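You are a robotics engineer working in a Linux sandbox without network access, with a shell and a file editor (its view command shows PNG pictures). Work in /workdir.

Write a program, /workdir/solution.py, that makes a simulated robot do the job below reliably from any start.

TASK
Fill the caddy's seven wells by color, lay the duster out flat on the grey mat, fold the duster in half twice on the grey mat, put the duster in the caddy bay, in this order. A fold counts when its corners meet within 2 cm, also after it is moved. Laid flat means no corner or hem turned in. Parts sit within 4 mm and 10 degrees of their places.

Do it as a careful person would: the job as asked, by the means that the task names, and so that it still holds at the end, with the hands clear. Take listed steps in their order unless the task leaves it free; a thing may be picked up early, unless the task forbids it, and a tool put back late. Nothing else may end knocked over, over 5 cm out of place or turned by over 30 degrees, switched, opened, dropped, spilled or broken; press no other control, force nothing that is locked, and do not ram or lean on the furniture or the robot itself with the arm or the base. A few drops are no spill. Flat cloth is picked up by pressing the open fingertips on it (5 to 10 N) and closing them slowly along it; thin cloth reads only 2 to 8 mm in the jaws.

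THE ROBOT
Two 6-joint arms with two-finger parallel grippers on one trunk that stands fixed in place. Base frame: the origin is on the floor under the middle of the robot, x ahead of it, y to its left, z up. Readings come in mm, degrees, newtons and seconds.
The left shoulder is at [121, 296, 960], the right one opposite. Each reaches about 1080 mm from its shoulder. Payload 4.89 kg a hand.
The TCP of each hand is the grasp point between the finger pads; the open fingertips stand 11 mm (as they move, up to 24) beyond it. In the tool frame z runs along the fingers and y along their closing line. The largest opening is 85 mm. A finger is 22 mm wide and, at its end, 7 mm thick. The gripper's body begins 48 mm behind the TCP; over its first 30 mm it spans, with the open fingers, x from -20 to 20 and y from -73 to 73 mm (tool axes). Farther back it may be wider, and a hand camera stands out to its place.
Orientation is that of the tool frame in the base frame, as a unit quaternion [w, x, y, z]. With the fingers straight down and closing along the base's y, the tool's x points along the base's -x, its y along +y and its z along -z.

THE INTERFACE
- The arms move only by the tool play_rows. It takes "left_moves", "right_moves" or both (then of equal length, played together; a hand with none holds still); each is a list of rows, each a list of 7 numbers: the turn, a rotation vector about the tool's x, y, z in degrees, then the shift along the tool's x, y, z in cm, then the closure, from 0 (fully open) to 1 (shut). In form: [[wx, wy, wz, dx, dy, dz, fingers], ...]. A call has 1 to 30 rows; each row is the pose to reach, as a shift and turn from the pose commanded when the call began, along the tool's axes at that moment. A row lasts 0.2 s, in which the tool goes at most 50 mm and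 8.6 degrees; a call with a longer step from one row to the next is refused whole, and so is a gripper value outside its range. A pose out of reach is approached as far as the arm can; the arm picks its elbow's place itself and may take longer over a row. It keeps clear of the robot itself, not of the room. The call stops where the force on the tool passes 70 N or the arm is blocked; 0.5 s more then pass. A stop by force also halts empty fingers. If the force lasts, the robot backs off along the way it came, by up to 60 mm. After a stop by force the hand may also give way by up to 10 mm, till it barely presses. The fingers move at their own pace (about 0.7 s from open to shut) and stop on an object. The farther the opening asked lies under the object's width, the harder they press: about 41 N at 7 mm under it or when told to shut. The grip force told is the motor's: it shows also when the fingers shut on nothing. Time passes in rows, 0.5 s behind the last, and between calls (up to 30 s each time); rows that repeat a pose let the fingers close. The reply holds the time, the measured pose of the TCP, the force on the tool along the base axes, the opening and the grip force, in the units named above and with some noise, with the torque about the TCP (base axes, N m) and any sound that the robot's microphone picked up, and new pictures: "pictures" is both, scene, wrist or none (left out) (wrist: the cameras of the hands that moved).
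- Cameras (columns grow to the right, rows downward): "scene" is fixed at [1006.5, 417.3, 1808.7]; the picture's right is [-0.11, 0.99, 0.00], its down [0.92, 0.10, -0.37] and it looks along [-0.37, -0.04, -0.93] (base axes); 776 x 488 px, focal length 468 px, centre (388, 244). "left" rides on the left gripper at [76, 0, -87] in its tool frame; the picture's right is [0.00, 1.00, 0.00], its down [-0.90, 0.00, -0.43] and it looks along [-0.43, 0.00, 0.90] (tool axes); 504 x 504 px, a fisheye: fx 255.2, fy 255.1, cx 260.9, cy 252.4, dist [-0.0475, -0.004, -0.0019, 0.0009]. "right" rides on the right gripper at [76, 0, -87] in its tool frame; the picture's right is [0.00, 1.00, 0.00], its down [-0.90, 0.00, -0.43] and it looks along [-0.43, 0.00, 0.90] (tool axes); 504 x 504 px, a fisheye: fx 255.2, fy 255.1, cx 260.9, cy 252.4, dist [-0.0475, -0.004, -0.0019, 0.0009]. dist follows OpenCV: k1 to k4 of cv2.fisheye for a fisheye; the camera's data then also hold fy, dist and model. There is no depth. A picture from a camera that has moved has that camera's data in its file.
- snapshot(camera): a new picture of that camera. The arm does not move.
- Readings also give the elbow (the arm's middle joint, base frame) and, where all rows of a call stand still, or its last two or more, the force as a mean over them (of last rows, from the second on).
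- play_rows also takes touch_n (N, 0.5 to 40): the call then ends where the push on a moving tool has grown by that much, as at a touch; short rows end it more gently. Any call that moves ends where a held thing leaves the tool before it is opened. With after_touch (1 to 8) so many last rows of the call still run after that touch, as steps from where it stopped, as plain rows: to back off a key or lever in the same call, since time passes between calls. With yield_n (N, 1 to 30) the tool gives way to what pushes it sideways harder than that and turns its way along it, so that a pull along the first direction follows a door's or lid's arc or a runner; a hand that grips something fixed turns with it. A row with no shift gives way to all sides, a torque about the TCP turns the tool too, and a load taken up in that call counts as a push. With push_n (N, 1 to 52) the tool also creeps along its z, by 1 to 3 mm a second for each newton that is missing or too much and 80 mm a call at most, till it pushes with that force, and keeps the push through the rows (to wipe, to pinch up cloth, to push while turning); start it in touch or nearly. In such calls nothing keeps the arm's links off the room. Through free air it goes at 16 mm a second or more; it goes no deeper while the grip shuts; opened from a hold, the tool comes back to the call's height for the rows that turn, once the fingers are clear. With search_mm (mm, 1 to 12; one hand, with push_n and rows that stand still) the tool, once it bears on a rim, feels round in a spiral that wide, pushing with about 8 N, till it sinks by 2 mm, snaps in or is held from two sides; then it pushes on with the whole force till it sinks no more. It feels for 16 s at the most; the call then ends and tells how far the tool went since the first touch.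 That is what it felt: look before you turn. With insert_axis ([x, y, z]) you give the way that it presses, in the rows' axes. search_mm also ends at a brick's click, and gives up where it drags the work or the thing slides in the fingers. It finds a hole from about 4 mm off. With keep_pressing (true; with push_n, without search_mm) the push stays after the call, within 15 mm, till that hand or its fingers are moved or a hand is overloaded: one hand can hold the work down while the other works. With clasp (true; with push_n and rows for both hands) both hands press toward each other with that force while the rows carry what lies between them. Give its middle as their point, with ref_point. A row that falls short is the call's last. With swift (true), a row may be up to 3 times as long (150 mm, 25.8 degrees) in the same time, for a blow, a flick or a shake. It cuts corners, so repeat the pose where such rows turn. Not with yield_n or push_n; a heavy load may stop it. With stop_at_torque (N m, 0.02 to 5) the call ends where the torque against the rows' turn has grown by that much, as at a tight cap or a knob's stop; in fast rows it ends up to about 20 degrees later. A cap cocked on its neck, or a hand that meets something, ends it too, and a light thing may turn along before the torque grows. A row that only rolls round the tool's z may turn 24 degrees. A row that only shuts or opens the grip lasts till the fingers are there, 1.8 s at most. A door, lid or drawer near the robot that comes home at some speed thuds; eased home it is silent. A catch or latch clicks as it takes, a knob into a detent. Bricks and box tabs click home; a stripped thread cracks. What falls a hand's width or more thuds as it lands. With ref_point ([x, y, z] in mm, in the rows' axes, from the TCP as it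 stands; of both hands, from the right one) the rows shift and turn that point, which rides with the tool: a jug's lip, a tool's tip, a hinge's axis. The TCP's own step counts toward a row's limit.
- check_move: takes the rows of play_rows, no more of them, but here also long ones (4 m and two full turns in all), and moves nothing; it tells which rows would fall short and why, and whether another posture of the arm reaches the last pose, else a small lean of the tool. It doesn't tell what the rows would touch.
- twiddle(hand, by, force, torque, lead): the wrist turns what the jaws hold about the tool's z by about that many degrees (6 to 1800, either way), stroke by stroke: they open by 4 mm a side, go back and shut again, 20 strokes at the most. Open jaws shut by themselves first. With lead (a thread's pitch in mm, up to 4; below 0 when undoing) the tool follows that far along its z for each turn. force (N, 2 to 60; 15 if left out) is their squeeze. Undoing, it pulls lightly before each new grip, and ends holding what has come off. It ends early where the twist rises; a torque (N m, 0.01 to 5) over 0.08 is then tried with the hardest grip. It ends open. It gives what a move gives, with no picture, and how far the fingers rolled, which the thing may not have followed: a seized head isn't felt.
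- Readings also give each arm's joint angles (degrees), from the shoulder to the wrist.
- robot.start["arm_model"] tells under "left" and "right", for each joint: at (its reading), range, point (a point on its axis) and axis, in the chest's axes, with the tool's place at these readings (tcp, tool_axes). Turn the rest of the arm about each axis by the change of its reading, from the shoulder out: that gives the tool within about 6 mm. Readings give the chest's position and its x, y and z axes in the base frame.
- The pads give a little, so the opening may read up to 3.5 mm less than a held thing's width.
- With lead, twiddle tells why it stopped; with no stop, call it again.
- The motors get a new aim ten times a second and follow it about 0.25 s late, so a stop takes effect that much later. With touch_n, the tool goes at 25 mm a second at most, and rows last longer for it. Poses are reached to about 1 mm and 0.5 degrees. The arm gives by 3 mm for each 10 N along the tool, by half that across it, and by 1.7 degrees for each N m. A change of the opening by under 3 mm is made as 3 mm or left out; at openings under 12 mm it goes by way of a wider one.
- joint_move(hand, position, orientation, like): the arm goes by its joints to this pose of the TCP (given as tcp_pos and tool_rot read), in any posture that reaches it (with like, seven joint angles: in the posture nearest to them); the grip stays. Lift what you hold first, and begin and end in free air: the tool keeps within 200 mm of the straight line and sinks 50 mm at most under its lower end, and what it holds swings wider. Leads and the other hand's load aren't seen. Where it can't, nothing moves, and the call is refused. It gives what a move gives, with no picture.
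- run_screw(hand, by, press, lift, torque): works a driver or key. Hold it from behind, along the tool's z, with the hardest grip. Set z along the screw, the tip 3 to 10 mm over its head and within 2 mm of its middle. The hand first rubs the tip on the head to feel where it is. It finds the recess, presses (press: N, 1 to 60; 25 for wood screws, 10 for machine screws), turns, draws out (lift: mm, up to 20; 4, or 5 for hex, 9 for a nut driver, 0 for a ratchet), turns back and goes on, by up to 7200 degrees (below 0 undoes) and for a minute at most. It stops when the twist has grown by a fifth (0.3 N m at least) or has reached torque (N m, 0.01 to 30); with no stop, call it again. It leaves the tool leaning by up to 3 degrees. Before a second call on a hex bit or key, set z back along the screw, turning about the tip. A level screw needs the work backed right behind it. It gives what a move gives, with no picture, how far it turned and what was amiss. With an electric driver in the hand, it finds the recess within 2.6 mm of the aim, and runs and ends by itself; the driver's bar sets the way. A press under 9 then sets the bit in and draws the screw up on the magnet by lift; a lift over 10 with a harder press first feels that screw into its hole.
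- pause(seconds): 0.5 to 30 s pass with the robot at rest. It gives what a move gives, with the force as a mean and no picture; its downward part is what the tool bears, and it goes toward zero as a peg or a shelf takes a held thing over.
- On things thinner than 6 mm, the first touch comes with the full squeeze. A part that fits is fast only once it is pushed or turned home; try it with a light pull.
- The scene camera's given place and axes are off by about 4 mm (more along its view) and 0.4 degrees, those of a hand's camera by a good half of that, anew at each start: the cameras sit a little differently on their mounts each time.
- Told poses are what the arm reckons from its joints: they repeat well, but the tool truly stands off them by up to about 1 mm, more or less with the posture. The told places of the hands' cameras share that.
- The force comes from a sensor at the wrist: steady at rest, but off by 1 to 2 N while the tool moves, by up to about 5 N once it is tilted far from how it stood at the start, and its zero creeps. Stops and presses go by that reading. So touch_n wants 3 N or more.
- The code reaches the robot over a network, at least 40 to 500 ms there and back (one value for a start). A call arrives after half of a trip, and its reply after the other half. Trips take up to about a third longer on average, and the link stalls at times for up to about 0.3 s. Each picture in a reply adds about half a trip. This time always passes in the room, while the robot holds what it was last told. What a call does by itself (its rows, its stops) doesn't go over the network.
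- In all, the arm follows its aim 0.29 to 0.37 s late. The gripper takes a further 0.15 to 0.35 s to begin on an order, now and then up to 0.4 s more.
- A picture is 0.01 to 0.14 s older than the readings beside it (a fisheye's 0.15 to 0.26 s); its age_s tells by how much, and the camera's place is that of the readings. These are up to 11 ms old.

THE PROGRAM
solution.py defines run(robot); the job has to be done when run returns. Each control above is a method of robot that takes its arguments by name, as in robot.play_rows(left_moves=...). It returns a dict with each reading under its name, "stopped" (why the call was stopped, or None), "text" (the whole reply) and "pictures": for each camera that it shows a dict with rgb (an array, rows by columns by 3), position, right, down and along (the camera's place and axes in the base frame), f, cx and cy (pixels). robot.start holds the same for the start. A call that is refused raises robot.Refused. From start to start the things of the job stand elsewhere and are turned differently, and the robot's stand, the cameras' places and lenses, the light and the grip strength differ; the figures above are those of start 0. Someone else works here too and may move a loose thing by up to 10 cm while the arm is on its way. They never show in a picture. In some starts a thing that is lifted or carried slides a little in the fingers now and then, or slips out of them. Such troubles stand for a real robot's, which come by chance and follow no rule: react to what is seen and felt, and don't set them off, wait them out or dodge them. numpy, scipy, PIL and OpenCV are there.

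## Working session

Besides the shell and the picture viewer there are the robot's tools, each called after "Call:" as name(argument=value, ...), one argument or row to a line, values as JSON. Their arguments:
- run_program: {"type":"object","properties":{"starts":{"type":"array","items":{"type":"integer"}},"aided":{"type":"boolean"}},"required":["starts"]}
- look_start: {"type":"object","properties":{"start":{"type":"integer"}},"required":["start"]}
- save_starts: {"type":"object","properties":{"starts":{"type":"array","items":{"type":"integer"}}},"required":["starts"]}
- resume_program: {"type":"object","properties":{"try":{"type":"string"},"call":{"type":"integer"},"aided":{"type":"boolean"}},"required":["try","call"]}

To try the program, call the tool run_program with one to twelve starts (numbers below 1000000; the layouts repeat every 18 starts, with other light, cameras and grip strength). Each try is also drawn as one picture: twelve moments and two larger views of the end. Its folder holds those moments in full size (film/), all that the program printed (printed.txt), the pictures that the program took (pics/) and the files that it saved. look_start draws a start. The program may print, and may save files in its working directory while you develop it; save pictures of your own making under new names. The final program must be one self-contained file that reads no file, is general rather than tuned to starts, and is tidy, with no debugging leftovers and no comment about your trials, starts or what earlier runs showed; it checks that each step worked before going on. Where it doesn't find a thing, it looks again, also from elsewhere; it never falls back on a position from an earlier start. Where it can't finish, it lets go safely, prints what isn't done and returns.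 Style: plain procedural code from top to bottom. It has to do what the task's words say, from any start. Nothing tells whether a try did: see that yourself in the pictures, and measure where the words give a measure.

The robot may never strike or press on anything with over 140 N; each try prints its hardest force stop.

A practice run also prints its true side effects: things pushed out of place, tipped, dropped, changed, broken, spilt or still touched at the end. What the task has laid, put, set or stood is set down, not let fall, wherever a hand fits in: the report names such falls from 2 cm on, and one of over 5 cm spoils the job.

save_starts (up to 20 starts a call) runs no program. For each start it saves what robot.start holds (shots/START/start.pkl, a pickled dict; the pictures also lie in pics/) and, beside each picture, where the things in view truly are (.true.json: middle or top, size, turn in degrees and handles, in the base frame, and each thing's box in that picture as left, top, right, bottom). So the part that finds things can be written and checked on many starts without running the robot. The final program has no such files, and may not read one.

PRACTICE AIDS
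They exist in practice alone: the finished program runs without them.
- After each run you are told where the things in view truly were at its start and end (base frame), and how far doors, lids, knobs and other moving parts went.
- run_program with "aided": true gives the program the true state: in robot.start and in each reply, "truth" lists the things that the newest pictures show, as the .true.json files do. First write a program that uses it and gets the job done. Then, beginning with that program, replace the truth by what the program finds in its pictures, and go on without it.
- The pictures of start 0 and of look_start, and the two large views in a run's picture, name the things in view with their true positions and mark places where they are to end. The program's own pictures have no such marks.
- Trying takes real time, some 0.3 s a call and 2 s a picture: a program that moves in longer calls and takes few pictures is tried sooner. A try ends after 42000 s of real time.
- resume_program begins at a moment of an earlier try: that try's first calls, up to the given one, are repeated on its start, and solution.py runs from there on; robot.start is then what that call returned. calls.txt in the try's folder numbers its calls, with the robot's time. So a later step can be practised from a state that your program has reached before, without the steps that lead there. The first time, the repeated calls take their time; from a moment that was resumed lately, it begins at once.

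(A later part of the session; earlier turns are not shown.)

```bash
cd /workdir/dev && sed -n 1,480p cloth.py
```

```text
# ---------------------------------------------------------------- seeing the duster

SIDE = 298.0                               # of the flat duster
EDGE = -260.0                              # of the bench, from the mat's middle
OVERHANG = 15.0                            # lets the fingers take the duster by its faces
NEAREST_PINCH = 385.0                      # to a shoulder: a folded arm doesn't press evenly


def yellowness(rgb):
    return np.nan_to_num((rgb[..., :2].min(-1) - rgb[..., 2]) / (rgb[..., :2].max(-1) + 20.0))


def disc(radius):
    return cv2.getStructuringElement(cv2.MORPH_ELLIPSE, (2 * radius + 1, 2 * radius + 1))


def duster_outline(pic, z=MAT_TOP + 2.0):
    """Points 1 mm apart round the largest strongly yellow patch of the bench, counter-clockwise; None if there is none."""
    grid = plan_grid((130.0, 10.0), (560.0, 330.0), 1.0)
    yellow = cv2.GaussianBlur(yellowness(colours(pic, grid, z)), (0, 0), 1.0)
    if np.sum(yellow > 0.36) < 1500:
        return None
    level = np.percentile(yellow[yellow > 0.36], 75)
    core = cv2.morphologyEx(np.uint8(yellow > 0.66 * level), cv2.MORPH_OPEN, disc(2))
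    mask = cv2.morphologyEx(cv2.dilate(core, disc(4)) & (yellow > 0.42 * level), cv2.MORPH_CLOSE, disc(2))
    rings = cv2.findContours(mask, cv2.RETR_EXTERNAL, cv2.CHAIN_APPROX_NONE)[0]
    if not rings:
        return None
    column, row = max(rings, key=cv2.contourArea)[::-1, 0].T
    ring = ndimage.gaussian_filter1d(grid[row, column], 1.5, axis=0, mode='wrap')
    run = np.cumsum(dist(ring, np.roll(ring, 1, 0)))
    return np.column_stack([np.interp(np.arange(run[-1]), run, c, period=run[-1]) for c in ring.T])


def share(ring):
    """How much of the flat duster an outline covers."""
    return cv2.contourArea(np.float32(ring)) / SIDE ** 2


def cross(a, b):
    return a[..., 0] * b[..., 1] - a[..., 1] * b[..., 0]


def stretch(ring, first, last):
    return np.roll(ring, -first, 0)[:(last - first) % len(ring) + 1]


def line_through(points):
    along, spot = cv2.fitLine(np.float32(points), cv2.DIST_HUBER, 1.0, 0.01, 0.01).reshape(2, 2).astype(float)
    return spot, along * np.sign(along @ (points[-1] - points[0]) + 1e-9)


def meeting(a, b):
    return a[0] + a[1] * cross(b[0] - a[0], b[1]) / (cross(a[1], b[1]) + 1e-9)


def four_corners(ring):
    """Where the four sides of a roughly square-cornered outline meet, counter-clockwise."""
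    marks = np.sort(cv2.convexHull(np.float32(ring[::4]), returnPoints=False)[:, 0]) * 4
    hull = ring[marks]
    spans = cross(hull[None, :, None] - hull[:, None, None], hull[None, None, :] - hull[:, None, None])
    i, j = np.unravel_index((spans.max(2) - spans.min(2)).argmax(), spans.shape[:2])
    marks = np.sort(marks[[i, spans[i, j].argmin(), j, spans[i, j].argmax()]])
    sides = [stretch(ring, a, b) for a, b in zip(marks, np.roll(marks, -1))]
    lines = [line_through(side[len(side) // 12:len(side) - len(side) // 12]) for side in sides]
    return np.array([meeting(lines[k - 1], lines[k]) for k in range(4)])


def side_lengths(ring):
    quad = four_corners(ring)
    return dist(quad, np.roll(quad, -1, 0))


def likely_corners(ring):
    """Points of an outline that may be corners of the cloth: how unlike one each is, its index, and the directions of its two hems."""
    onward, back = (np.roll(ring, -step, 0) - ring for step in (30, -30))
    angle = np.degrees(np.arctan2(cross(onward, back), np.sum(onward * back, 1))) % 360.0
    found = []
    for k in np.flatnonzero((ndimage.minimum_filter1d(angle, 61, mode='wrap') == angle) & (angle < 135.0)):
        hems = stretch(ring, k + 10, k + 70), stretch(ring, k - 70, k - 10)[::-1]
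        lines = [line_through(hem) for hem in hems]
        bent = sum(abs(cross(hem - spot, along)).max() for hem, (spot, along) in zip(hems, lines))
        skew = abs(wrap(bearing(lines[1][1]) - bearing(lines[0][1]) - 90.0))
        found.append((min(bent / 5.0, 2.0) + skew / 15.0 + min(dist(meeting(*lines), ring[k]) / 15.0, 1.5), k, lines[0][1], lines[1][1]))
    return found


def hem_at(pic, spot, outward, reach=30.0):
    """Where the yellow ends on a line through `spot`."""
    grid = plan_grid(spot, (reach, 8.0), 0.5, bearing(outward))
    profile = yellowness(colours(pic, grid, MAT_TOP + 1.0)).mean(0)
    return grid[16, np.convolve(profile, [-1, -1, -1, -1, 0, 1, 1, 1, 1], 'valid').argmax() + 4]


def survey():
    """The duster's outline with both hands drawn back."""
    for hand in HANDS + HANDS:
        park(hand)
    ring = duster_outline(snap('scene'))
    dbg_cloth('survey') #DBG
    for spot in [(0.0, -60.0), (300.0, -60.0), (0.0, 160.0), (300.0, 160.0)]:
        if ring is not None and share(ring) > 0.08:
            return ring
        ring = duster_outline(without_hand(look_from(S['lead'], np.array(spot), 1090.0, 0.0)))
        park(S['lead'])
    raise Trouble('the duster is not to be seen')


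def measure(centre, yaw, z):
    """The duster's outline seen from above along `yaw`, which makes it truest across that line."""
    hand, height = S['lead'], 1100.0
    views = [(at(centre[:2] - 0.2 * (height - TABLE) * heading(a), height) - reach_rot(a, 8.0) @ LENS, reach_rot(a, 8.0)) for a in (yaw, yaw + 180.0)]
    views += [(at(centre[:2] + 0.2 * (height - TABLE) * heading(a), height) - tool_rot(a, 8.0) @ LENS, tool_rot(a, 8.0)) for a in (yaw, yaw + 180.0)]
    views = [view for view in views if margin(hand, *view) > 0.0]
    if views:
        travel(hand, *views[0], 0.0)
    ring = duster_outline(without_hand(look(hand) if views else look_from(hand, centre, height, 0.0)), z)
    park(hand)
    return ring


# ---------------------------------------------------------------- planning for one or both hands

def tip_pose(tip, R, opening=0.0):
    """The TCP's place with the fingertips over `tip` and their lowest edge at its height."""
    return tip - finger_length(opening) * R[:, 2] + 11.0 * abs(R[2, 0]) * UP


def arm_gap(poses):
    """The least gap between the two arms, taken as chains of balls."""
    chains = []
    for hand, (p, R) in poses.items():
        base, elbow, fore, neck, wrist, _ = posture(hand, p, R)[2]
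        side, flange = neck - fore, p - 110.0 * R[:, 2]
        links = [(base + side, elbow + side, 70.0), (elbow, fore, 50.0), (neck, wrist, 50.0), (wrist, flange, 50.0), (flange, p, 30.0), (flange, p + R @ LENS, 30.0)]
        chains.append(np.concatenate([np.linspace([*a, radius], [*b, radius], 12) for a, b, radius in links]))
    a, b = chains[0][:, None], chains[-1]
    return np.min(np.linalg.norm(a[..., :3] - b[:, :3], axis=2) - a[..., 3] - b[:, 3]) if len(chains) > 1 else np.inf


def reaching(hand, tip, R, opening=0.0):
    """TCP and rotation that bring the fingertips to `tip`, swung outward as far as the reach asks for, and that swing
    (degrees; infinite if none does). Near the bench both fingertips stay at one height."""
    height, outward = tip[2] - MAT_TOP, np.cross(at(tip - shoulder(hand), 0.0), UP)
    pivots = [R[:, 1] * np.sign(R[:, 1] @ outward + 1e-9)] * int(height < 20.0) + [outward] * int(height > 10.0)
    for axis, swing in itertools.product(pivots, range(0, 58, 3)):
        Q = turn(axis, swing) @ R
        if min(margin(hand, tip_pose(tip + rise * UP, Q), Q) for rise in (0.0, 70.0 * (height < 20.0))) > 6.0:
            return tip_pose(tip, Q, opening), Q, swing
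    return tip_pose(tip, R, opening), R, np.inf


def splayed(tip, yaw, other):
    """The tool's rotation along `yaw`, leaning away from the other hand's fingertips where they are close."""
    return tool_rot(yaw, np.clip((240.0 - dist(tip, other)) / 5.0, 0.0, 22.0) * np.sign(heading(yaw) @ (other - tip)[:2]))


def plan_ways(ways, leans=None):
    """Fingertip places and rotations along each hand's way, a list of places and closing directions that begins with the pinch;
    None if the arms can't go there. `leans` may give, by hand, the tilt to keep toward the left of the closing direction."""
    choices = []
    for (hand, way), other in zip(ways.items(), reversed(ways.values())):
        choices.append([])
        for side in (90.0, -90.0):
            track = [(tip, tool_rot(closing + side, leans[hand] * side / 90.0) if leans else splayed(tip, closing + side, near)) for (tip, closing), (near, _) in zip(way, other)]
            poses = [reaching(hand, *stop) for stop in track]
            swings, rolls = np.array([(swing, posture(hand, p, R)[1]) for p, R, swing in poses]).T
            if swings.max() < np.inf and np.all(abs(np.diff(rolls)) < 150.0) and dist(way[0][0], shoulder(hand)) > NEAREST_PINCH:
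                hover = poses[0][0] + 70.0 * UP, poses[0][1]
                choices[-1].append((swings.max() + 2 * swings[0] + abs(rolls).max() / 10, track, [hover] + [stop[:2] for stop in poses]))
    for combination in sorted(itertools.product(*choices), key=lambda c: sum(choice[0] for choice in c)):
        if all(arm_gap(dict(zip(ways, poses))) > 12.0 for poses in zip(*[choice[2] for choice in combination])):
            return dict(zip(ways, [choice[1] for choice in combination]))
    return None


def bar_ways(grips, route):
    """Ways for two hands that hold the ends of a line of cloth. `grips` gives each hand's pinch as place and closing direction,
    `route` the line's middle, height, bearing from the left hand to the right, and length."""
    ways = {}
    for hand, sign in zip(HANDS, (-0.5, 0.5)):
        xy, closing = grips[hand]
        ways[hand] = [(at(xy, MAT_TOP), closing)]
        across = 90.0 * round(wrap(closing - route[0][2]) / 90.0)
        ways[hand] += [(at(middle + sign * length * heading(yaw), MAT_TOP + z), yaw + across) for middle, z, yaw, length in route]
    return ways


def swung(grips, height, start, yaw):
    """A route that lifts a line of cloth to this height and takes it, turning, to a new place."""
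    line = grips['right'][0] - grips['left'][0]
    middle, length = (grips['right'][0] + grips['left'][0]) / 2, np.linalg.norm(line)
    turning = wrap(yaw - bearing(line))
    steps = [(0.0, 60.0), (0.25, height), (0.5, height), (0.75, height), (1.0, height)]
    return [(middle + t * (start - middle), z, bearing(line) + t * turning, length) for t, z in steps]


# ---------------------------------------------------------------- handling cloth

def together(*legs, speed=150.0, **options):
    """Moves hands in step. Each leg gives, by hand, (place, rotation, opening) and the least number of rows."""
    now = {hand: (*pose(hand), S['opening'][hand]) for stops, _ in legs for hand in stops}
    tracks = {hand: [] for hand in now}
    for stops, rows in legs:
        for hand, old in now.items():
            now[hand] = p, R, _ = [a if b is None else b for a, b in zip(old, (*stops.get(hand, ()), None, None, None))]
            rows = max(rows, np.linalg.norm(p - old[0]) / (0.2 * speed), np.degrees(Rotation.from_matrix(old[1].T @ R).magnitude()) / 8.0)
        for hand in now:
            tracks[hand].append((*now[hand], np.ceil(rows)))
    return play({hand: sample(hand, track, speed) for hand, track in tracks.items()}, **options)


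def shifted(hands, shift):
    return {hand: (pose(hand)[0] + shift,) for hand in hands}


def opened(hands, opening):
    return {hand: (None, None, opening) for hand in hands}


def has_cloth(hands):
    return all(width(hand) > 0.8 for hand in hands)


def press(grips, opening, push=7.5):
    """Sets the open fingertips on the cloth, at a place and with a rotation for each hand."""
    over = lambda z: {hand: (tip_pose(at(xy, MAT_TOP + z), R, opening), R, opening) for hand, (xy, R) in grips.items()}
    together((over(22.0), 2), (over(7.0), 3))
    together((opened(grips, opening), 7), push_n=push)


def gather(hands, push=7.5):
    """Closes the pressed fingers slowly along the cloth and eases off."""
    if not together((opened(hands, 0.0), 9), ({}, 2), push_n=push) and 'force' not in (S['now']['stopped'] or ''):
        log('  GATHER CUT', S['now']['text'][:400].replace('\n', ' '), [S['now'][h + '_joint angles'] for h in hands]) #DBG
        together((opened(hands, 0.0), 1), ({}, 3), push_n=push)
    log('  gathered', [(round(force(hand)[2], 1), width(hand)) for hand in hands], S['now']['stopped'] or '') #DBG
    together((shifted(hands, 6.0 * UP), 2), ({}, 2))
    return has_cloth(hands)


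def follow(tracks, first, last=None, speed=130.0):
    """Takes the held cloth along a part of the planned tracks, keeping each hand as far off its track as it is now.
    Tells whether the cloth is still in the fingers."""
    off = {hand: track[first - 1][1].T @ at(fingertips(hand) - track[first - 1][0], 0.0) for hand, track in tracks.items()}
    legs = [({hand: reaching(hand, tip + at(R @ off[hand], 0.0), R)[:2] for hand, (tip, R) in zip(tracks, stops)}, 1) for stops in zip(*tracks.values())]
    arrived = together(*legs[first:last], speed=speed)
    if not arrived: log('LOST', [width(hand) for hand in HANDS]) #DBG
    return has_cloth(tracks) and (arrived or together(legs[first:last][-1], speed=speed) or has_cloth(tracks))


def fingertips(hand):
    p, R = pose(hand)
    return p + finger_length(S['opening'][hand]) * R[:, 2]


def rise_clear(hands):
    """Lifts the empty hands off the bench, drawing the right one aside where the arms would meet."""
    together((shifted(hands, 26.0 * UP), 3))
    (p, R), left = pose('right'), pose('left')
    if arm_gap({'left': left, 'right': (p + 70.0 * UP, R)}) < 25.0:
        aside = [p + at(120.0 * heading(yaw), 15.0) for yaw in range(0, 360, 30)]
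        move('right', (max(aside, key=lambda q: min(arm_gap({'left': left, 'right': (q, R)}), 3.0 * margin('right', q, R))), R))
    together((shifted(hands, 35.0 * UP), 2))


def let_go(hands, opening=30.0):
    """Lays down whatever still hangs from the hands, opens and rises."""
    laden = [hand for hand in hands if S['opening'][hand] == 0.0 and has_cloth([hand]) and fingertips(hand)[2] > MAT_TOP + 50.0]
    if len(laden) == 1:
        hand, tip = laden[0], fingertips(laden[0])
        park(HANDS[hand == 'left'])
        move(hand, reaching(hand, at([-90.0 if tip[0] > 40.0 else 170.0, -120.0], MAT_TOP + 20.0), pose(hand)[1])[:2], speed=130.0)
    elif laden:
        together((shifted(laden, (MAT_TOP + 25.0 - min(fingertips(hand)[2] for hand in laden)) * UP), 1), speed=130.0)
    hands = laden or hands
    together((opened(hands, opening), 3), ({}, 2))
    rise_clear(hands)


def iron(strokes):
    """Holds the cloth down with one fingertip while the other slides outward over it, turning out what is turned in.
    `strokes` gives, by hand, the place that is held, the outward direction and the tool's rotation."""
    spread = lambda opening, z: {hand: (tip_pose(at(held + opening / 2 * outward, z[hand]), R, opening), R, opening) for hand, (held, outward, R) in strokes.items()}
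    together((spread(14.0, dict.fromkeys(strokes, MAT_TOP + 35.0)), 2))
    press({hand: (held + 7.0 * outward, R) for hand, (held, outward, R) in strokes.items()}, 14.0, 6.0)
    level = {hand: fingertips(hand)[2] - 11.0 * abs(R[2, 0]) for hand, (_, _, R) in strokes.items()}
    together(*[(spread(opening, level), 1) for opening in np.linspace(18.0, 85.0, 17)], ({}, 2), push_n=6.0)
    log('  ironed', [(force(h).round().tolist(), width(h)) for h in strokes], S['now']['stopped'] or '') #DBG
    together((shifted(strokes, 8.0 * UP), 2), (shifted(strokes, 40.0 * UP), 1))


def level_spot(xy, R, opening, inward):
    """The nearest place inward where both fingertips stand on one side of the mat's edge."""
    for spot in xy + np.arange(0.0, 45.0, 3.0)[:, None] * inward:
        first, second = ((abs(spot + side * (opening / 2 + 3.0) * R[:2, 1]) < MAT_HALF).all() for side in (-1.0, 1.0))
        if first == second:
            return spot
    return xy


def pinch_corners(tracks, corners, opening):
    """Looks at each corner from close above, corrects the aim by what it sees, and pinches."""
    grips = {}
    for hand, (corner, inward) in corners.items():
        xy, R = tracks[hand][0][0][:2], reaching(hand, *tracks[hand][0])[1]
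        arrived = travel(hand, tip_pose(at(xy, MAT_TOP + 70.0), R), R, 85.0)
        ring = duster_outline(look(hand)) if arrived else None
        near = [] if ring is None else ring[dist(ring, corner) < 28.0]
        if len(near) < 20:
            return False
        seen = near[np.argmin(near @ inward)]
        log('  corner', hand, corner, seen - corner) #DBG
        grips[hand] = level_spot(xy + seen - corner, R, opening, inward), R
    press(grips, opening)
    return gather(list(grips))


# ---------------------------------------------------------------- laying the duster flat

def clear_of_caddy(xy):
    """Whether the open fingers fit here: beside the caddy or in the middle of its bay."""
    return not over_caddy(xy, 45.0) or abs(axes(S['caddy'][1]) @ (xy - on_caddy(BAY))).max() < BAY_HALF - 40.0


def tip_grips(ring, toward):
    """Pinches at the likely corners of an outline, those farthest along `toward` first: the corner with its inward direction,
    and the pinch's place with its closing direction."""
    grips = []
    for _, k, onward, back in sorted(likely_corners(ring), key=lambda c: c[0] - ring[c[1]] @ toward):
        for hem, across in itertools.permutations(sorted((onward, back), key=lambda along: -along @ toward)):
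            grips.append(((ring[k], unit(onward + back)), (ring[k] + 31.0 * hem + 13.0 * across, bearing(hem))))
    return [grip for grip in grips if clear_of_caddy(grip[1][0])]


def drag_by_corner(grips, goal, ahead, stops):
    """Takes the duster by the first corner in reach and draws it along `ahead` to the goal.
    `stops` are places on the way, as their distances before the goal and their heights."""
    hand = S['lead']
    for (held, (xy, closing)), turning in itertools.product(grips, (1.0, 0.5, 0.0)):
        trailing = closing + turning * wrap(bearing(-ahead) - bearing(held[1]))
        way = [(at(xy, MAT_TOP), closing), (at(xy + 25.0 * ahead, MAT_TOP + 60.0), closing)]
        way += [(at(goal - short * ahead, MAT_TOP + z), trailing) for short, z in (*stops, (30.0, 65.0), (-5.0, 35.0), (0.0, 18.0))]
        tracks = plan_ways({hand: way})
        if tracks:
            log('drag', held[0], round(closing), stops[0]) #DBG
            if pinch_corners(tracks, {hand: held}, 45.0):
                follow(tracks, 1)
            let_go([hand], 45.0)
            return


def drag_onto_mat(ring):
    """Draws the duster low across the mat by one corner, which opens it out behind."""
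    goal = np.array([-140.0, -10.0])
    ahead = unit(goal - ring.mean(0))
    drag_by_corner(tip_grips(ring, ahead / 40.0), goal, ahead, [(0.65 * dist(ring, goal).min(), 70.0)])


def lay_frame():
    """The bearing from the left hand to the right at which both reach well, and the place for the flat duster."""
    return (-80.0, np.array([14.0, -30.0])) if S['oblique'] else (0.0, np.array([0.0, -42.0]))


def plan_lay(grips, side, span, reach, height):
    """Tracks that hang the duster between the hands, stretch it to `span` and lay it down on the mat to one side,
    with the hands ending `reach` beyond the mat's middle; and the way that it is drawn."""
    yaw, centre = lay_frame()
    ahead = heading(yaw + 90.0 * side)
    end = centre + reach * ahead
    route = swung(grips, height, end - (height - 20.0) * ahead, yaw)
    stops = (height - 20.0, height), (height - 45.0, height - 50.0), (80.0, 80.0), (10.0, 25.0), (0.0, 12.0)
    route += [(end - back * ahead, z, route[-1][2], span) for back, z in stops]
    return all(clear_of_caddy(xy) for xy, _ in grips.values()) and plan_ways(bar_ways(grips, route)), ahead


def hang_and_lay(tracks, held, opening):
    """Pinches two corners, hangs the duster taut between them and lays it down; tells whether it is still held."""
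    if not (pinch_corners(tracks, held, opening) and follow(tracks, 1, 6)):
        return False
    together(({hand: reaching(hand, *track[6])[:2] for hand, track in tracks.items()}, 8), touch_n=6.0)
    log('  taut', dist(fingertips('left'), fingertips('right')).round(), width('left'), width('right')) #DBG
    return has_cloth(HANDS) and follow(tracks, 7)


def open_out(ring):
    """Opens a bunched duster. Hung from any point, its lowest one is a corner; hung from that, the opposite corner is lowest.
    Stretched between those two, it falls into a triangle, whose short sides are hems."""
    ahead, toward = heading(-15.0), heading(-15.0) / 100.0
    for _ in range(3):
        drag_by_corner(tip_grips(ring, toward), np.array([255.0, -130.0]), ahead, [(360.0, 250.0), (380.0, 425.0), (365.0, 370.0)])
        ring, toward = survey(), -ahead / 10.0
        log('# rope', round(np.ptp(ring @ ahead))) #DBG
        if np.ptp(ring @ ahead) > 335.0:
            break
    for ends in itertools.product(tip_grips(ring, -ahead / 10.0)[:4], tip_grips(ring, ahead / 10.0)[:4]):
        held, grips = ({hand: end[k] for hand, end in zip(HANDS, ends)} for k in (0, 1))
        tracks, _ = plan_lay(grips, -1, 375.0, 85.0, 240.0)
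        if tracks:
            log('# stretch') #DBG
            hang_and_lay(tracks, held, 45.0)
            let_go(HANDS, 45.0)
            break
    ring = survey()
    lay_by_hem(ring, likely_corners(ring))


def lay_hem_down(tracks, ahead):
    """Lets the held hem go, tips it forward and irons it out at both corners."""
    ends, S['ironed'] = {hand: fingertips(hand)[:2] for hand in HANDS}, ahead
    together(({hand: (pose(hand)[0] + at(18.0 * ahead, -5.0), None, 40.0) for hand in HANDS}, 5),
             (shifted(HANDS, at(28.0 * ahead, -5.0)), 3), (shifted(HANDS, at(28.0 * ahead, 35.0)), 2))
    rotation = {hand: reaching(hand, at(ends[hand] + 20.0 * ahead, MAT_TOP), tracks[hand][-1][1])[1] for hand in HANDS}
    for back in (55.0, 25.0):
        iron({hand: (ends[hand] - back * ahead, ahead, rotation[hand]) for hand in HANDS})
    rise_clear(HANDS)
    for hand in HANDS:
        park(hand, 35.0 * (S['oblique'] and hand == 'left'))


def hem_flaw(ring, a, b):
    """How unlike one whole hem the outline is between two corners. A short one must have a notch, where a pleat ends."""
    chord, hem = ring[b[1]] - ring[a[1]], stretch(ring, a[1], b[1])
    slack, aside = SIDE - np.linalg.norm(chord), cross(hem - hem[0], unit(chord))
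    hull = cv2.convexHull(np.float32([*hem, hem.mean(0) + 200.0 * heading(bearing(chord) + 90.0)]))
    notch = max(cv2.pointPolygonTest(hull, tuple(point), True) for point in hem[::3])
    return a[0] + b[0] + max(slack / np.interp(notch, [4.0, 9.0], [20.0, 100.0]), -slack / 4.0 - 2.0) + aside.max() / 20.0 + 9.0 * (slack > 175.0)


def hem_grip(corner, along, other):
    """Place and closing direction of a pinch across the hem that leaves a corner by `along`; at a narrow corner it is farther along."""
    inward = heading(bearing(along) + 90.0 * np.sign(cross(along, other)))
    narrow = np.clip((other @ along - 0.35) / 0.35, 0.0, 1.0)
    return corner + (16.0 + 30.0 * narrow) * along + (30.0 - 9.0 * narrow) * inward, bearing(inward)


def lay_by_hem(ring, corners):
    """Hangs the duster from the two likeliest ends of a hem and lays it on the mat; False if no such hem is in reach.
    Where it can be, it is flipped: drawn over itself, so that the held hem comes to lie on top and can be ironed out."""
    hems = [(hem_flaw(ring, a, b), a, b) for a, b in itertools.permutations(corners, 2)]
    choices = [(flaw + 2.5 * (not flipped), a, b, flipped) for flaw, a, b in hems if flaw < 14.0 for flipped in (True, False)]
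    for _, a, b, flipped in sorted(choices, key=lambda choice: choice[0]):
        order = 1 if (ring[b[1]] - ring[a[1]]) @ heading(lay_frame()[0]) > 0.0 else -1
        ends = dict(zip(HANDS, [(ring[a[1]], a[2], a[3]), (ring[b[1]], b[3], b[2])][::order]))
        tracks, ahead = plan_lay({hand: hem_grip(*end) for hand, end in ends.items()}, order if flipped else -order, SIDE - 36.0, SIDE / 2 - 55.0, 290.0)
        if tracks:
            log('lay', round(_, 1), ring[a[1]].round(), ring[b[1]].round(), ahead.round(), flipped) #DBG
            if hang_and_lay(tracks, {hand: (corner, unit(along + other)) for hand, (corner, along, other) in ends.items()}, 40.0) and flipped:
                lay_hem_down(tracks, ahead)
            else:
                let_go(HANDS, 45.0)
            return True
    return False


def on_mat(ring):
    return bool((abs(ring) < MAT_HALF + 3.0).all())


def corner_lack(ring):
    """The corners that an outline's sides make, and how far it stays from each."""
    quad = four_corners(ring)
    return quad, np.array([dist(ring, corner).min() for corner in quad])


def lies_flat(ring, slack):
    if share(ring) < 0.88:
        return False
    quad, lack = corner_lack(ring)
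    sides = side_lengths(ring)
    dent = max(cv2.pointPolygonTest(np.float32(quad), tuple(point), True) for point in ring[::5])
    log('flat?', round(share(ring), 3), sides.round(), np.round(lack, 1), round(dent, 1)) #DBG
    return share(ring) > 0.985 - slack / 250.0 and max(SIDE - 5.0 - sides.min(), lack.max(), dent) < slack and on_mat(ring)


def lay_flat():
    """Drags, hangs and irons the duster till it lies flat on the mat; tells its outline. Each pinch leaves a mark in the cloth,
    which is allowed for. The longer it gets no flatter, the more freely the corners are chosen."""
```

```bash
cd /workdir/dev && sed -n 480,720p cloth.py
```

```text
    which is allowed for. The longer it gets no flatter, the more freely the corners are chosen."""
    chance, widest, stalls, slack = np.random.default_rng(int(S['now']['clock'])), 0.0, 0, 10.0
    S['ironed'] = np.zeros(2)
    for _ in range(V.get('tries', 14)):
        ring = survey()
        if lies_flat(ring, slack):
            return ring
        slack = min(slack + 2.5 * (share(ring) > 0.92), 20.0)
        stalls = 0 if share(ring) > widest + 0.03 else stalls + 1
        widest = max(widest, share(ring))
        corners = [(flaw + min(stalls, 2) * chance.random(), *rest) for flaw, *rest in likely_corners(ring)]
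        if ring[:, 0].mean() > MAT_HALF[0]:
            drag_onto_mat(ring)
        elif share(ring) < (0.7 if stalls % 4 == 3 else 0.42) or not lay_by_hem(ring, corners):
            open_out(ring)
            widest = 0.0
    raise Trouble('the duster does not lie flat')


# ---------------------------------------------------------------- the first fold

def midline(ring, yaw):
    """The middles of the two opposite sides of an outline that lie along `yaw`, in that order."""
    quad = four_corners(ring)
    middles = (quad + np.roll(quad, -1, 0)) / 2
    k = np.argmin(middles @ heading(yaw))
    return middles[k], middles[k - 2]


def measured(ring, z):
    """The duster's outline after a close look along its midline; None if it is no longer what it was."""
    a, b = midline(ring, 90.0)
    close = measure((a + b) / 2, bearing(b - a), z)
    if close is not None: log('close', round(share(close), 3), side_lengths(close).round(1), four_corners(close).round().astype(int).tolist()) #DBG
    return close if close is not None and abs(share(close) - share(ring)) < 0.08 else None


def near_and_far():
    """The hands for the near and the far end of something that lies across the bench."""
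    return sorted(HANDS, key=lambda hand: hand == S['lead'])


def crease_line(ring):
    """The ends of the cloth's own midline. Ironing leaves a low ridge, so the ironed half looks narrower than it is."""
    near, far = midline(ring, 90.0)
    across = heading(bearing(far - near) - 90.0)
    slack = SIDE - 1.0 - 2.0 * np.mean([dist(end, (near + far) / 2) for end in midline(ring, bearing(across))])
    return np.array([near, far]) + np.clip(slack / 2, 0.0, 5.0) * round(S['ironed'] @ across) * across


def fold_once(ring):
    """Lifts the flat duster by its midline till both halves hang, trails them to the right and lays it down doubled,
    one end a little over the bench's edge."""
    close = measured(ring, MAT_TOP + 2.0)
    if close is None:
        return
    line = crease_line(close)
    log('fold 1', *line, 'mid', *midline(close, 90.0), 'ironed', S['ironed'].round(1)); dbg_cloth('flat') #DBG
    along = unit(line[1] - line[0])
    grips = {hand: (end + inside * along, bearing(along) + 90.0) for hand, end, inside in zip(near_and_far(), line, (25.0, -25.0))}
    end = np.array([188.0 if S['oblique'] else 110.0, EDGE - OVERHANG + dist(*line) / 2])
    route = swung(grips, 165.0, end - [215.0, 0.0], -90.0 if S['lead'] == 'left' else 90.0)
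    route += [(end - [back, 0.0], z, *route[-1][2:]) for back, z in ((210.0, 124.0), (105.0, 93.0), (20.0, 22.0), (0.0, 12.0))]
    tracks = plan_ways(bar_ways(grips, route))
    if not tracks: log('NOPLAN') #DBG
    if tracks:
        grips = {hand: (grips[hand][0], reaching(hand, *tracks[hand][0])[1]) for hand in HANDS}
        for hand, (xy, R) in grips.items():
            travel(hand, tip_pose(at(xy, MAT_TOP + 70.0), R), R, 43.0)
        press(grips, 43.0)
        if gather(HANDS):
            follow(tracks, 1)
        let_go(HANDS)


def slide_top(hand, spot, shift, R):
    """Slides the upper half of the folded duster over the lower one."""
    travel(hand, tip_pose(spot + 55.0 * UP, R, 85.0), R, 85.0)
    move(hand, (tip_pose(spot + 22.0 * UP, R, 85.0), R, 85.0, 2), (tip_pose(spot + 9.0 * UP, R, 85.0), R, 85.0, 3))
    move(hand, (None, None, None, 7), push_n=5.0)
    move(hand, (pose(hand)[0] + at(shift, 0.0), None, None, 7), (None, None, None, 2), push_n=5.0)
    move(hand, (pose(hand)[0] + 8.0 * UP, None, None, 2), (pose(hand)[0] + 55.0 * UP,))


def lies_folded(ring, long_side, slack):
    """Whether an outline is that of the duster folded with its layers on one another: a layer that is off sticks out."""
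    if abs(share(ring) * 2.0 * SIDE / long_side - 1.0) > 0.2:
        return False
    quad, lack = corner_lack(ring)
    excess = np.sort(side_lengths(ring)) - [SIDE / 2, SIDE / 2, long_side, long_side]
    dent = max(abs(cv2.pointPolygonTest(np.float32(quad), tuple(point), True)) for point in ring[::5])
    log('folded?', round(share(ring), 3), excess.round(1), lack.round(1), round(dent, 1)) #DBG
    return max(excess.max() - 4.0, -excess.min() - 8.0, lack.max(), dent + 2.0) < slack


# ---------------------------------------------------------------- the second fold

def face_rot(hand, tilt=45.0):
    """Fingers slanting down toward the bench, one above the other; wrist and camera keep away from the other hand."""
    return turn([1.0, 0.0, 0.0], tilt) @ tool_rot(0.0 if hand == 'left' else 180.0, 7.0)


def jaw_pose(tip, R, opening=0.0):
    """TCP, rotation and opening with the end of the lower finger's pad at `tip`."""
    return np.asarray(tip, float) + opening / 2 * np.sign(R[1, 1]) * R[:, 1] - finger_length(opening) * R[:, 2], R, opening


def face_leg(xs, ys, z, tilt):
    """A leg that brings the shut fingertips of both hands to these places, slanting as much more as the reach asks for."""
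    stops = {}
    for hand, x, y in zip(HANDS, xs, np.broadcast_to(ys, 2)):
        slants = [jaw_pose([x, y, MAT_TOP + z], face_rot(hand, slant)) for slant in np.arange(tilt, 61.0, 3.0)]
        stops[hand] = next((stop for stop in slants if margin(hand, *stop[:2]) > 6.0), slants[-1])
    return stops, 1


def take_overhang(xs):
    """Brings a finger of each hand up under the cloth that juts over the bench's edge and closes the other one on it."""
    stop = lambda out, z, opening: {hand: jaw_pose([x, EDGE - out, TABLE + z], face_rot(hand), opening) for hand, x in zip(HANDS, xs)}
    for hand in HANDS:
        travel(hand, *stop(40.0, 70.0, 85.0)[hand])
    together((stop(40.0, -36.0, 85.0), 2), (stop(3.5, -36.0, 85.0), 4), ({}, 1))
    for hand in HANDS: snap(hand) #DBG
    together((stop(3.5, -14.0, 85.0), 3), (stop(3.5, 5.0, 85.0), 3), ({}, 1), *[(stop(3.5, 5.0, w), 1) for w in np.linspace(76.0, 0.0, 10)], ({}, 3))
    log('  faces', [width(hand) for hand in HANDS]) #DBG
    return has_cloth(HANDS)


def slip_out():
    """Lifts the upper fingers off the cloth and draws the lower ones out from under it."""
    held = {hand: (fingertips(hand), pose(hand)[1]) for hand in HANDS}
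    stop = lambda back, up: {hand: jaw_pose(tip + [0.0, -back, up], R, 16.0) for hand, (tip, R) in held.items()}
    together((stop(0.0, 0.0), 3), ({}, 2), (stop(24.0, 3.0), 5), (stop(50.0, 80.0), 2))


def trailing_corner(hand, x):
    """The near corner, on this hand's side, of the cloth that trails from the hands."""
    pic, outward = snap(hand), heading(180.0 if hand == 'left' else 0.0)
    end = hem_at(pic, np.array([x, -205.0]), heading(-90.0), 45.0)
    side = hem_at(pic, end + 15.0 * outward + [0.0, 18.0], outward, 35.0)
    return np.array([side[0], hem_at(pic, np.array([side[0], end[1]]) - 14.0 * outward, heading(-90.0), 15.0)[1]])


def fold_again(ring):
    """Takes the doubled duster by its jutting end, wipes it over the bench's edge onto the mat and brings that end back onto the other."""
    band = ring[abs(ring[:, 1] - EDGE - 8.0) < 8.0]
    sides = np.array([band[:, 0].min(), band[:, 0].max()])
    xs = sides + [16.0, -16.0]
    overhangs = 1.25 * (EDGE - np.array([ring[abs(ring[:, 0] - x) < 10.0, 1].min() for x in xs]))
    log('# over', overhangs.round()) #DBG
    if take_overhang(xs):
        dbg_cloth('gripped', 'left') #DBG
        aside = min(0.0, MAT_HALF[0] - 18.0 - sides[1])
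        way = [(EDGE - 30.0, 290.0, 15.0), (EDGE - 42.0, 290.0, 15.0), (EDGE - 38.0, 170.0, 15.0), (EDGE - 38.0, 170.0, 15.0), (-180.0, 100.0, 15.0), (-50.0, 95.0, 21.0), (35.0, 85.0, 27.0)]
        together(face_leg(xs, EDGE - 5.0, 40.0, 45.0), *[face_leg(xs + aside, *stop) for stop in way], ({}, 2), speed=140.0)
        together(face_leg(xs + aside, -120.0, 80.0, 15.0), ({}, 3), speed=100.0)
        corners = np.array([trailing_corner(hand, x) for hand, x in zip(HANDS, xs + aside)])
        log('  trailing', corners.round(1).tolist()); dbg_cloth('back') #DBG
        xs, ys = xs + np.mean(corners[:, 0] - sides), corners[:, 1] + overhangs + 2.0
        together(face_leg(xs, ys + 15.0, 25.0, 40.0), face_leg(xs, ys, 11.0, 45.0), ({}, 2), speed=80.0)
        dbg_cloth('laid', 'left') #DBG
    slip_out()


# ---------------------------------------------------------------- stowing

def scoop(hand, pin, outward, R):
    """Holds the folded duster down with one fingertip while the other, sliding on the mat, turns the fold up against it."""
    def stop(opening, z, back=0.0):
        Q = turn(np.cross(UP, at(outward, 0.0)), np.degrees(V.get('stack', 4.0) / (max(opening, 12.0) + 7.0))) @ R
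        return at(pin - back * outward, z) + opening / 2 * np.sign(Q[:2, 1] @ outward) * Q[:, 1] - finger_length(opening) * Q[:, 2] + 11.0 * abs(Q[2, 0]) * UP, Q, opening

    push, span, pre = V.get('push', 18.0), V.get('pin', 30.0) + 17.0, V.get('pre', 0.0)
    span += pre / 2
    travel(hand, *stop(span, MAT_TOP + 70.0))
    move(hand, stop(span, MAT_TOP + 26.0), (*stop(span, MAT_TOP + 9.0), 3))
    if pre:
        move(hand, (pose(hand)[0], turn(np.cross(UP, at(outward, 0.0)), -3.0) @ pose(hand)[1], None, 1), (None, None, None, 7), push_n=5.0)
        move(hand, (pose(hand)[0] - at(pre * outward, 0.0), None, None, 7), (None, None, None, 2), push_n=5.0)
        dbg_cloth('# slid', hand) #DBG
        pin = pin - pre * outward
        move(hand, (*stop(span, MAT_TOP + 4.0), 1), (None, None, None, 5), push_n=push)
    else:
        move(hand, (None, None, None, 8), push_n=push)
    z = pose(hand)[0][2] - stop(span, 0.0)[0][2]
    log('  pressed', round(z - MAT_TOP, 1), force(hand).round(1), (pose(hand)[1].T @ S['bench'] @ S['now'][hand + '_torque']).round(2)) #DBG
    move(hand, *[stop(opening, z) for opening in np.arange(span - 3.5, 11.0, -3.5)], stop(0.0, z), (None, None, None, 4), push_n=push)
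    log('  scooped', width(hand), force(hand).round(1), S['now']['stopped'] or '') #DBG
    move(hand, (pose(hand)[0] + 9.0 * UP, None, None, 2), (None, None, None, 2))
    dbg_cloth('scooped', hand) #DBG
    return 1.5 < width(hand) < 14.0


def stow(ring):
    """Takes the folded duster by the middle of its last fold and draws it over the wall into the bay."""
    hand, close = S['lead'], measured(ring, MAT_TOP + 6.0)
    if close is None:
        return
    near, fold = midline(close, 90.0)
    closing = bearing(fold - near)
    outward, bay, yaw = heading(closing), on_caddy(BAY), (S['caddy'][1] + 45.0) % 90.0 - 45.0
    pin, ahead = fold - V.get('pin', 30.0) * outward, heading(yaw)
    way = [(at(pin - back * outward, MAT_TOP + z), closing) for back, z in ((0.0, 0.0), (-5.0, 45.0), (20.0, 120.0), (50.0, 165.0))]
    way += [(at(bay + step * ahead, WELL_FLOOR + z), yaw) for step, z in ((-300.0, 160.0), (-170.0, 96.0), (-10.0, 96.0), (41.0, 50.0), (53.0, 22.0), (51.0, 12.0))]
    tracks = plan_ways({hand: way}) if clear_of_caddy(fold) else None
    log('stow', bay, yaw, bool(tracks)); dbg_cloth('packet') #DBG
    if not tracks:
        return
    if scoop(hand, pin, outward, reaching(hand, *tracks[hand][0])[1]):
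        follow(tracks, 1, 4, speed=100.0)
        dbg_cloth('hanging', hand) #DBG
        follow(tracks, 4, speed=100.0)
        dbg_cloth('down', hand) #DBG
    let_go([hand], 26.0)
    if V.get('post'):
        dbg_cloth('# released', hand) #DBG
        tracks = plan_ways({hand: [(at(bay + step * ahead, WELL_FLOOR), yaw + 90.0) for step in (-5.0, -40.0)]})
        slide_top(hand, at(bay - 5.0 * ahead, WELL_FLOOR), -V['post'] * ahead, reaching(hand, *tracks[hand][0])[1])


def in_bay():
    """The duster's outline if it lies inside the bay, else None."""
    ring = measure(on_caddy(BAY), 90.0, WELL_FLOOR + 6.0)
    if ring is not None: log('bay', ((ring - on_caddy(BAY)) @ axes(S['caddy'][1]).T).min(0), ((ring - on_caddy(BAY)) @ axes(S['caddy'][1]).T).max(0)) #DBG
    return ring if ring is not None and abs((ring - on_caddy(BAY)) @ axes(S['caddy'][1]).T).max() < BAY_HALF + 10.0 else None
```

```bash
cd /workdir/dev && cat main.py; echo ------; cat dbg.py; echo ------; cat e16.py; echo -----; cat e17.py; echo -----; cat mk.sh mv.sh rr.sh; echo; cat kin.py
```

```text
# ---------------------------------------------------------------- the job

def find_bench():
    """Sets the bench's frame on the mat, finds the caddy roughly and chooses the hands."""
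    centre, yaw, _ = find_mat(placed(S['robot'].start['pictures']['scene']))
    S.update(origin=at(centre, 0.0), bench=turn(UP, -yaw))
    S['caddy'] = find_caddy(placed(S['robot'].start['pictures']['scene']), (0.0, 50.0), (750.0, 330.0))[1:]
    S['oblique'] = dist(shoulder('right'), (0.0, 0.0)) > 1000.0
    S['lead'] = 'left' if S['oblique'] else 'right'


def true_bench(hand):
    """Moves the bench's frame to where the hand's camera sees the mat, and the scene camera's place along with it."""
    centre, _, fitting = fit_mat(without_hand(look_from(hand, np.array([0.0, -40.0]), 1100.0, 0.0)), np.zeros(2), 0.0)
    log('true_bench', centre, round(_, 2), round(fitting, 2)) #DBG
    if fitting > 0.35:
        scene = placed(S['robot'].start['pictures']['scene'])
        S['lens_shift']['scene'] = np.array([scene[k] for k in ('right', 'down', 'along')]) @ at(centre, 0.0)
        S.update(origin=S['origin'] + at(centre, 0.0) @ S['bench'], caddy=(S['caddy'][0] - centre, S['caddy'][1]))


def put_duster_away(hand):
    """Lays the duster flat, folds it twice and stows it; where a step doesn't come out right, begins again."""
    for slack in (14.0, 16.0, 18.0, 18.0, 18.0)[:V.get('rounds', 3)]:
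        fold_once(lay_flat())
        ring = survey()
        if not (lies_folded(ring, SIDE, slack - 1.0) and on_mat(ring)):
            if abs(share(ring) - 0.52) < 0.08:
                lay_by_hem(ring, [corner for corner in likely_corners(ring) if ring[corner[1], 1] > ring[:, 1].mean()])
            continue
        fold_again(ring)
        ring = survey()
        for _ in range(3):
            if not lies_folded(ring, SIDE / 2, slack + 1.0):
                break
            sight_caddy(hand)
            stow(ring)
            ring = in_bay()
            dbg_cloth('stowed') #DBG
            if ring is not None and lies_folded(ring, SIDE / 2, slack + 4.0):
                return
            ring = survey()
    raise Trouble('the duster is not folded and in the bay')


def run(robot):
    begin(robot)
    try:
        find_bench()
        hand = min(HANDS, key=lambda h: dist(shoulder(h), S['caddy'][0]))
        park('left' if hand == 'right' else 'right')
        fill_wells(hand)
        log('WELLS'); dbg_parts() #DBG
        true_bench(hand)
        put_duster_away(hand)
    except Trouble as trouble:
        print('Not done:', trouble)
        log('TROUBLE', trouble) #DBG
    log('END', time.time() - T0) #DBG
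------


import time
T0=time.time()
def log(*a):
    with open('log.txt','a') as f: print('%4d'%S['now'].get('clock',0),*a,file=f)
def tr(name):
    return [x for x in S['now'].get('truth') or [] if x['name'] in name]
def dbg_part(xy,R):
    T=[to_bench(x['centre'])[:2] for x in tr(('paint pot','wax stick'))]
    if T:
        d=xy-min(T,key=lambda t:dist(t,xy)); log('  seen-true along,left',(axes(bearing(R[:,2]))@d).round(1))
def dbg_parts():
    if 'truth' not in S['now']: return
    S['now'].update(truth=S['robot'].snapshot(camera='scene').get('truth'))
    log('  parts',[(int(x['size'][0]),to_bench(x['centre']).round().astype(int).tolist(),x['tilt']) for x in tr(('paint pot','wax stick'))])
DROP=set()
def dbg_drop(hand,k):
    if k not in DROP: return False
    DROP.discard(k); p,R=pose(hand)
    move(hand,(p,turn(at(heading(bearing(R[:,2])+30+S['now']['clock']*37%120),0),-34 if k<3 else -20)@R)); move(hand,(None,None,width(hand)+8,1),(None,None,None,4)); move(hand,(p,R,0.0)); return True
np.set_printoptions(precision=2,suppress=True,linewidth=170,legacy='1.25')
def dbg_cloth(tag,cam=None):
    if 'truth' not in S['now']: return
    if cam: note(S['robot'].snapshot(camera=cam))
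    d=tr(('duster',))
    if not d: return log(tag,'unseen')
    d=d[0]; C=np.array([to_bench(c) for c in d['own_corners']]); C[:,2]-=722
    G=np.linalg.norm(C[:,None]-C,axis=2); pairs=min(max(G[0,1],G[2,3]),max(G[0,3],G[1,2]))
    log('TRUE',tag,' '.join('(%d,%d,%d)'%tuple(c.round()) for c in C),'top',d['top_z']-722,'open',d['lies_open'],'pairs %d all %d'%(pairs,G.max()),'w',width('left'),width('right'))
MATS=[{'top': [582.0, 547.0, 722.0], 'yaw': -45.0}, {'top': [798.0, 25.0, 722.0], 'yaw': -90.0}, {'top': [582.0, 547.0, 722.0], 'yaw': -45.0}, {'top': [798.0, 25.0, 722.0], 'yaw': -90.0}, {'top': [582.0, 547.0, 722.0], 'yaw': -45.0}, {'top': [582.0, 547.0, 722.0], 'yaw': -45.0}, {'top': [798.0, -25.0, 722.0], 'yaw': -90.0}, {'top': [798.0, -25.0, 722.0], 'yaw': -90.0}, {'top': [582.0, 547.0, 722.0], 'yaw': -45.0}, {'top': [798.0, -125.0, 722.0], 'yaw': -90.0}, {'top': [798.0, 25.0, 722.0], 'yaw': -90.0}, {'top': [582.0, 547.0, 722.0], 'yaw': -45.0}, {'top': [798.0, -25.0, 722.0], 'yaw': -90.0}, {'top': [582.0, 547.0, 722.0], 'yaw': -45.0}, {'top': [798.0, -25.0, 722.0], 'yaw': -90.0}, {'top': [798.0, -25.0, 722.0], 'yaw': -90.0}, {'top': [798.0, 25.0, 722.0], 'yaw': -90.0}, {'top': [582.0, 547.0, 722.0], 'yaw': -45.0}]
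def dbg_begin(robot,start=None):
    begin(robot)
    for h in HANDS: S['opening'][h]=width(h) if width(h)>8 else 0.0
    m=MATS[start%18] if start is not None else [x for x in note(robot.snapshot(camera='scene'))['truth'] if x['name']=='grey mat'][0]
    S['origin']=at(m['top'],0); S['bench']=turn(UP,-m['yaw'])
    S['oblique']=dist(shoulder('right'),(0,0))>1000.
    S['lead']='left' if S['oblique'] else 'right'
    S['caddy']=np.array([508.,42.]),0.
V={}
def dbg_diff(tag,cam):
    note(S['robot'].snapshot(camera=cam)); d=tr(('duster',))
    if not d: return log(tag,'unseen')
    C=np.array([to_bench(c) for c in d[0]['own_corners']])
    log(tag,'span01 %d span32 %d'%(dist(C[0],C[1]),dist(C[3],C[2])),(C[3]-C[0]).round(),(C[2]-C[1]).round(),'w',width('left'),width('right'))
------

def run(robot):
    dbg_begin(robot)
    V.update(tries=4)
    log('WELLS')
    try:
        fold_once(lay_flat())
        ring=survey()
        if abs(share(ring)-.5)>.08: raise Trouble('nostrip')
        ring=measured(ring,MAT_TOP+3.)
        lies_folded(ring,SIDE,13.)
        fold_again(ring)
        ring=survey()
        lies_folded(ring,SIDE/2,13.)
        if share(ring)>.32: raise Trouble('nopacket')
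        stow(ring)
        ring=in_bay(); dbg_cloth('stowed')
        if ring is not None: lies_folded(ring,SIDE/2,13.)
    except Trouble as t: log('TROUBLE',t)
    log('END',time.time()-T0)
-----

def run(robot):
    dbg_begin(robot)
    V.update(@V@)
    log('WELLS',V)
    try:
        ring=survey()
        stow(ring)
        ring=in_bay(); dbg_cloth('stowed')
        if ring is not None: lies_folded(ring,SIDE/2,13.)
    except Trouble as t: log('TROUBLE',t)
    log('END',time.time()-T0)
-----
cd /workdir/dev; cat core.py kin.py see.py parts.py cloth.py "$@" > ../solution.py; python3 -m py_compile ../solution.py
# mv.sh exp.py 'k=v,...' : build with variant
cd /workdir/dev; sed "s/@V@/$2/" $1 > e.py; sh mk.sh dbg.py e.py
cd /workdir/runs; for r in "$@"; do grep -h "WELLS\|pressed\|scooped\|hanging\|stowed\|SHORT\|LOST\|#" ${r}_*/log.txt | cut -c6-135; done



def read_arms(start):
    """Link lengths of both arms, from the arm model."""
    arms = {}
    for hand, model in start['arm_model'].items():
        pts = np.array(model['point']) + start['chest position']
        n = np.array(model['axis'][1])
        flat = lambda v: np.linalg.norm(v - (v @ n) * n)
        along = np.array(model['axis'][5])
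        tool_z = np.array(model['axis'][6])
        wrist = pts[5] + ((pts[6] - pts[5]) @ along) * along
        arms[hand] = dict(base=pts[0], side=(wrist - pts[0]) @ n, upper=flat(pts[3] - pts[1]), fore=flat(pts[4] - pts[3]),
                          neck=flat(wrist - pts[4]), hand=abs((np.array(model['tcp']) + start['chest position'] - wrist) @ tool_z))
    return arms


def posture(hand, p, R):
    """Spare reach (mm), roll of the last joint (degrees) and the arm's joints as points, elbow up."""
    arm = S['arms'][hand]
    base = to_bench(arm['base'])
    wrist = p - arm['hand'] * R[:, 2]
    d = wrist - base
    phi = np.arctan2(d[1], d[0]) - np.arcsin(np.clip(arm['side'] / np.hypot(d[0], d[1]), -1, 1))
    out, n = np.array([np.cos(phi), np.sin(phi), 0.0]), np.array([-np.sin(phi), np.cos(phi), 0.0])
    u = unit(np.cross(R[:, 2], n))
    e = wrist - arm['neck'] * u - base
    r, h = e @ out, e[2]
    span = np.hypot(r, h)
    a, b = arm['upper'], arm['fore']
    rise = np.arctan2(h, r) + np.arccos(np.clip((a * a + span * span - b * b) / (2 * a * span), -1, 1))
    elbow = base + a * (np.cos(rise) * out + np.sin(rise) * UP)
    roll = np.degrees(np.arctan2(R[:, 1] @ -u, R[:, 0] @ -u))
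    return a + b - span, roll, [base, elbow, base + r * out + h * UP, wrist - arm['neck'] * u, wrist, p]


def travel(hand, p, R, opening=None, speed=240.0):
    """To a pose through free air, round the arm's own shoulder, rolling the way that the last joint allows."""
    p0, R0 = pose(hand)
    r0, r1 = posture(hand, p0, R0)[1], posture(hand, p, R)[1]
    outward = lambda q, z: at(q - S['arms'][hand]['hand'] * z - shoulder(hand), 0.0)
    nearest = min(380.0, *(np.linalg.norm(outward(q, Q[:, 2])) for q, Q in ((p0, R0), (p, R))))
    n = int(max(abs(r1 - r0) / 24.0, dist(p, p0) / 144.0)) + 1
    stops = []
    for t in np.arange(1, n) / n:
        q, z = p0 + t * (p - p0), unit(R0[:, 2] + t * (R[:, 2] - R0[:, 2]))
        q += max(nearest - np.linalg.norm(outward(q, z)), 0.0) * unit(outward(q, z))
        y = unit(np.cross(z, [1.0, 0.0, 0.0]))
        Q = np.column_stack([np.cross(y, z), y, z])
        stops.append((q, Q @ turn(UP, posture(hand, q, Q)[1] - r0 - t * (r1 - r0)), opening))
    return move(hand, *stops, (p, R, opening), speed=speed)


def margin(hand, p, R):
    """How far (mm) a pose stays from the arm's limits and from the walls."""
    spare, roll, joints = posture(hand, p, R)
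    arm = np.array(joints[1:5])[:, :2] + ARM_RADIUS
    bulk = (p + HAND_BULK @ R.T)[:, :2] + 22.0
    return min(spare - 6.0, 2.0 * (169.0 - abs(roll)), np.min(WALLS - arm), np.min(WALLS - bulk))


def shoulder(hand):
    return to_bench(S['arms'][hand]['base'])


def park(hand, wider=0.0):
    """Draws a hand back from the bench, out of the other's way and of the scene camera's view."""
    yaw = wider + (130.0 if hand == 'left' else 90.0)
    p = at(shoulder(hand)[:2] + 420.0 * heading(yaw), 1050.0)
    if np.linalg.norm(pose(hand)[0] - p) > 20.0:
        travel(hand, p, tool_rot(yaw))


def look(hand):
    move(hand, (None, None, None, 1))
    return snap(hand)


def look_from(hand, spot, height, opening=None):
    """A picture of the hand's camera from about this place, the camera above the fingers."""
    ahead = bearing(spot[:2] - shoulder(hand)[:2])
    side = 1.0 if posture(hand, *pose(hand))[1] > -90.0 else -1.0
    options = []
    for short in (0.0, 60.0, 120.0, 200.0):
        for tilt in (12.0, 24.0):
            for yaw in ahead + np.arange(-90.0, 91.0, 10.0):
                R = reach_rot(yaw, tilt)
                p = at(spot[:2] - (0.25 * (height - TABLE) + short) * heading(yaw), height) - R @ LENS
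                roll = posture(hand, p, R)[1]
                if margin(hand, p, R) > 0:
                    options.append((short + tilt + abs(yaw - ahead) / 3 + 40 * (roll * side < 0), p, R))
    if not options:
        raise Trouble('a place on the bench is out of sight')
    travel(hand, *min(options, key=lambda o: o[0])[1:], opening)
    return look(hand)
```

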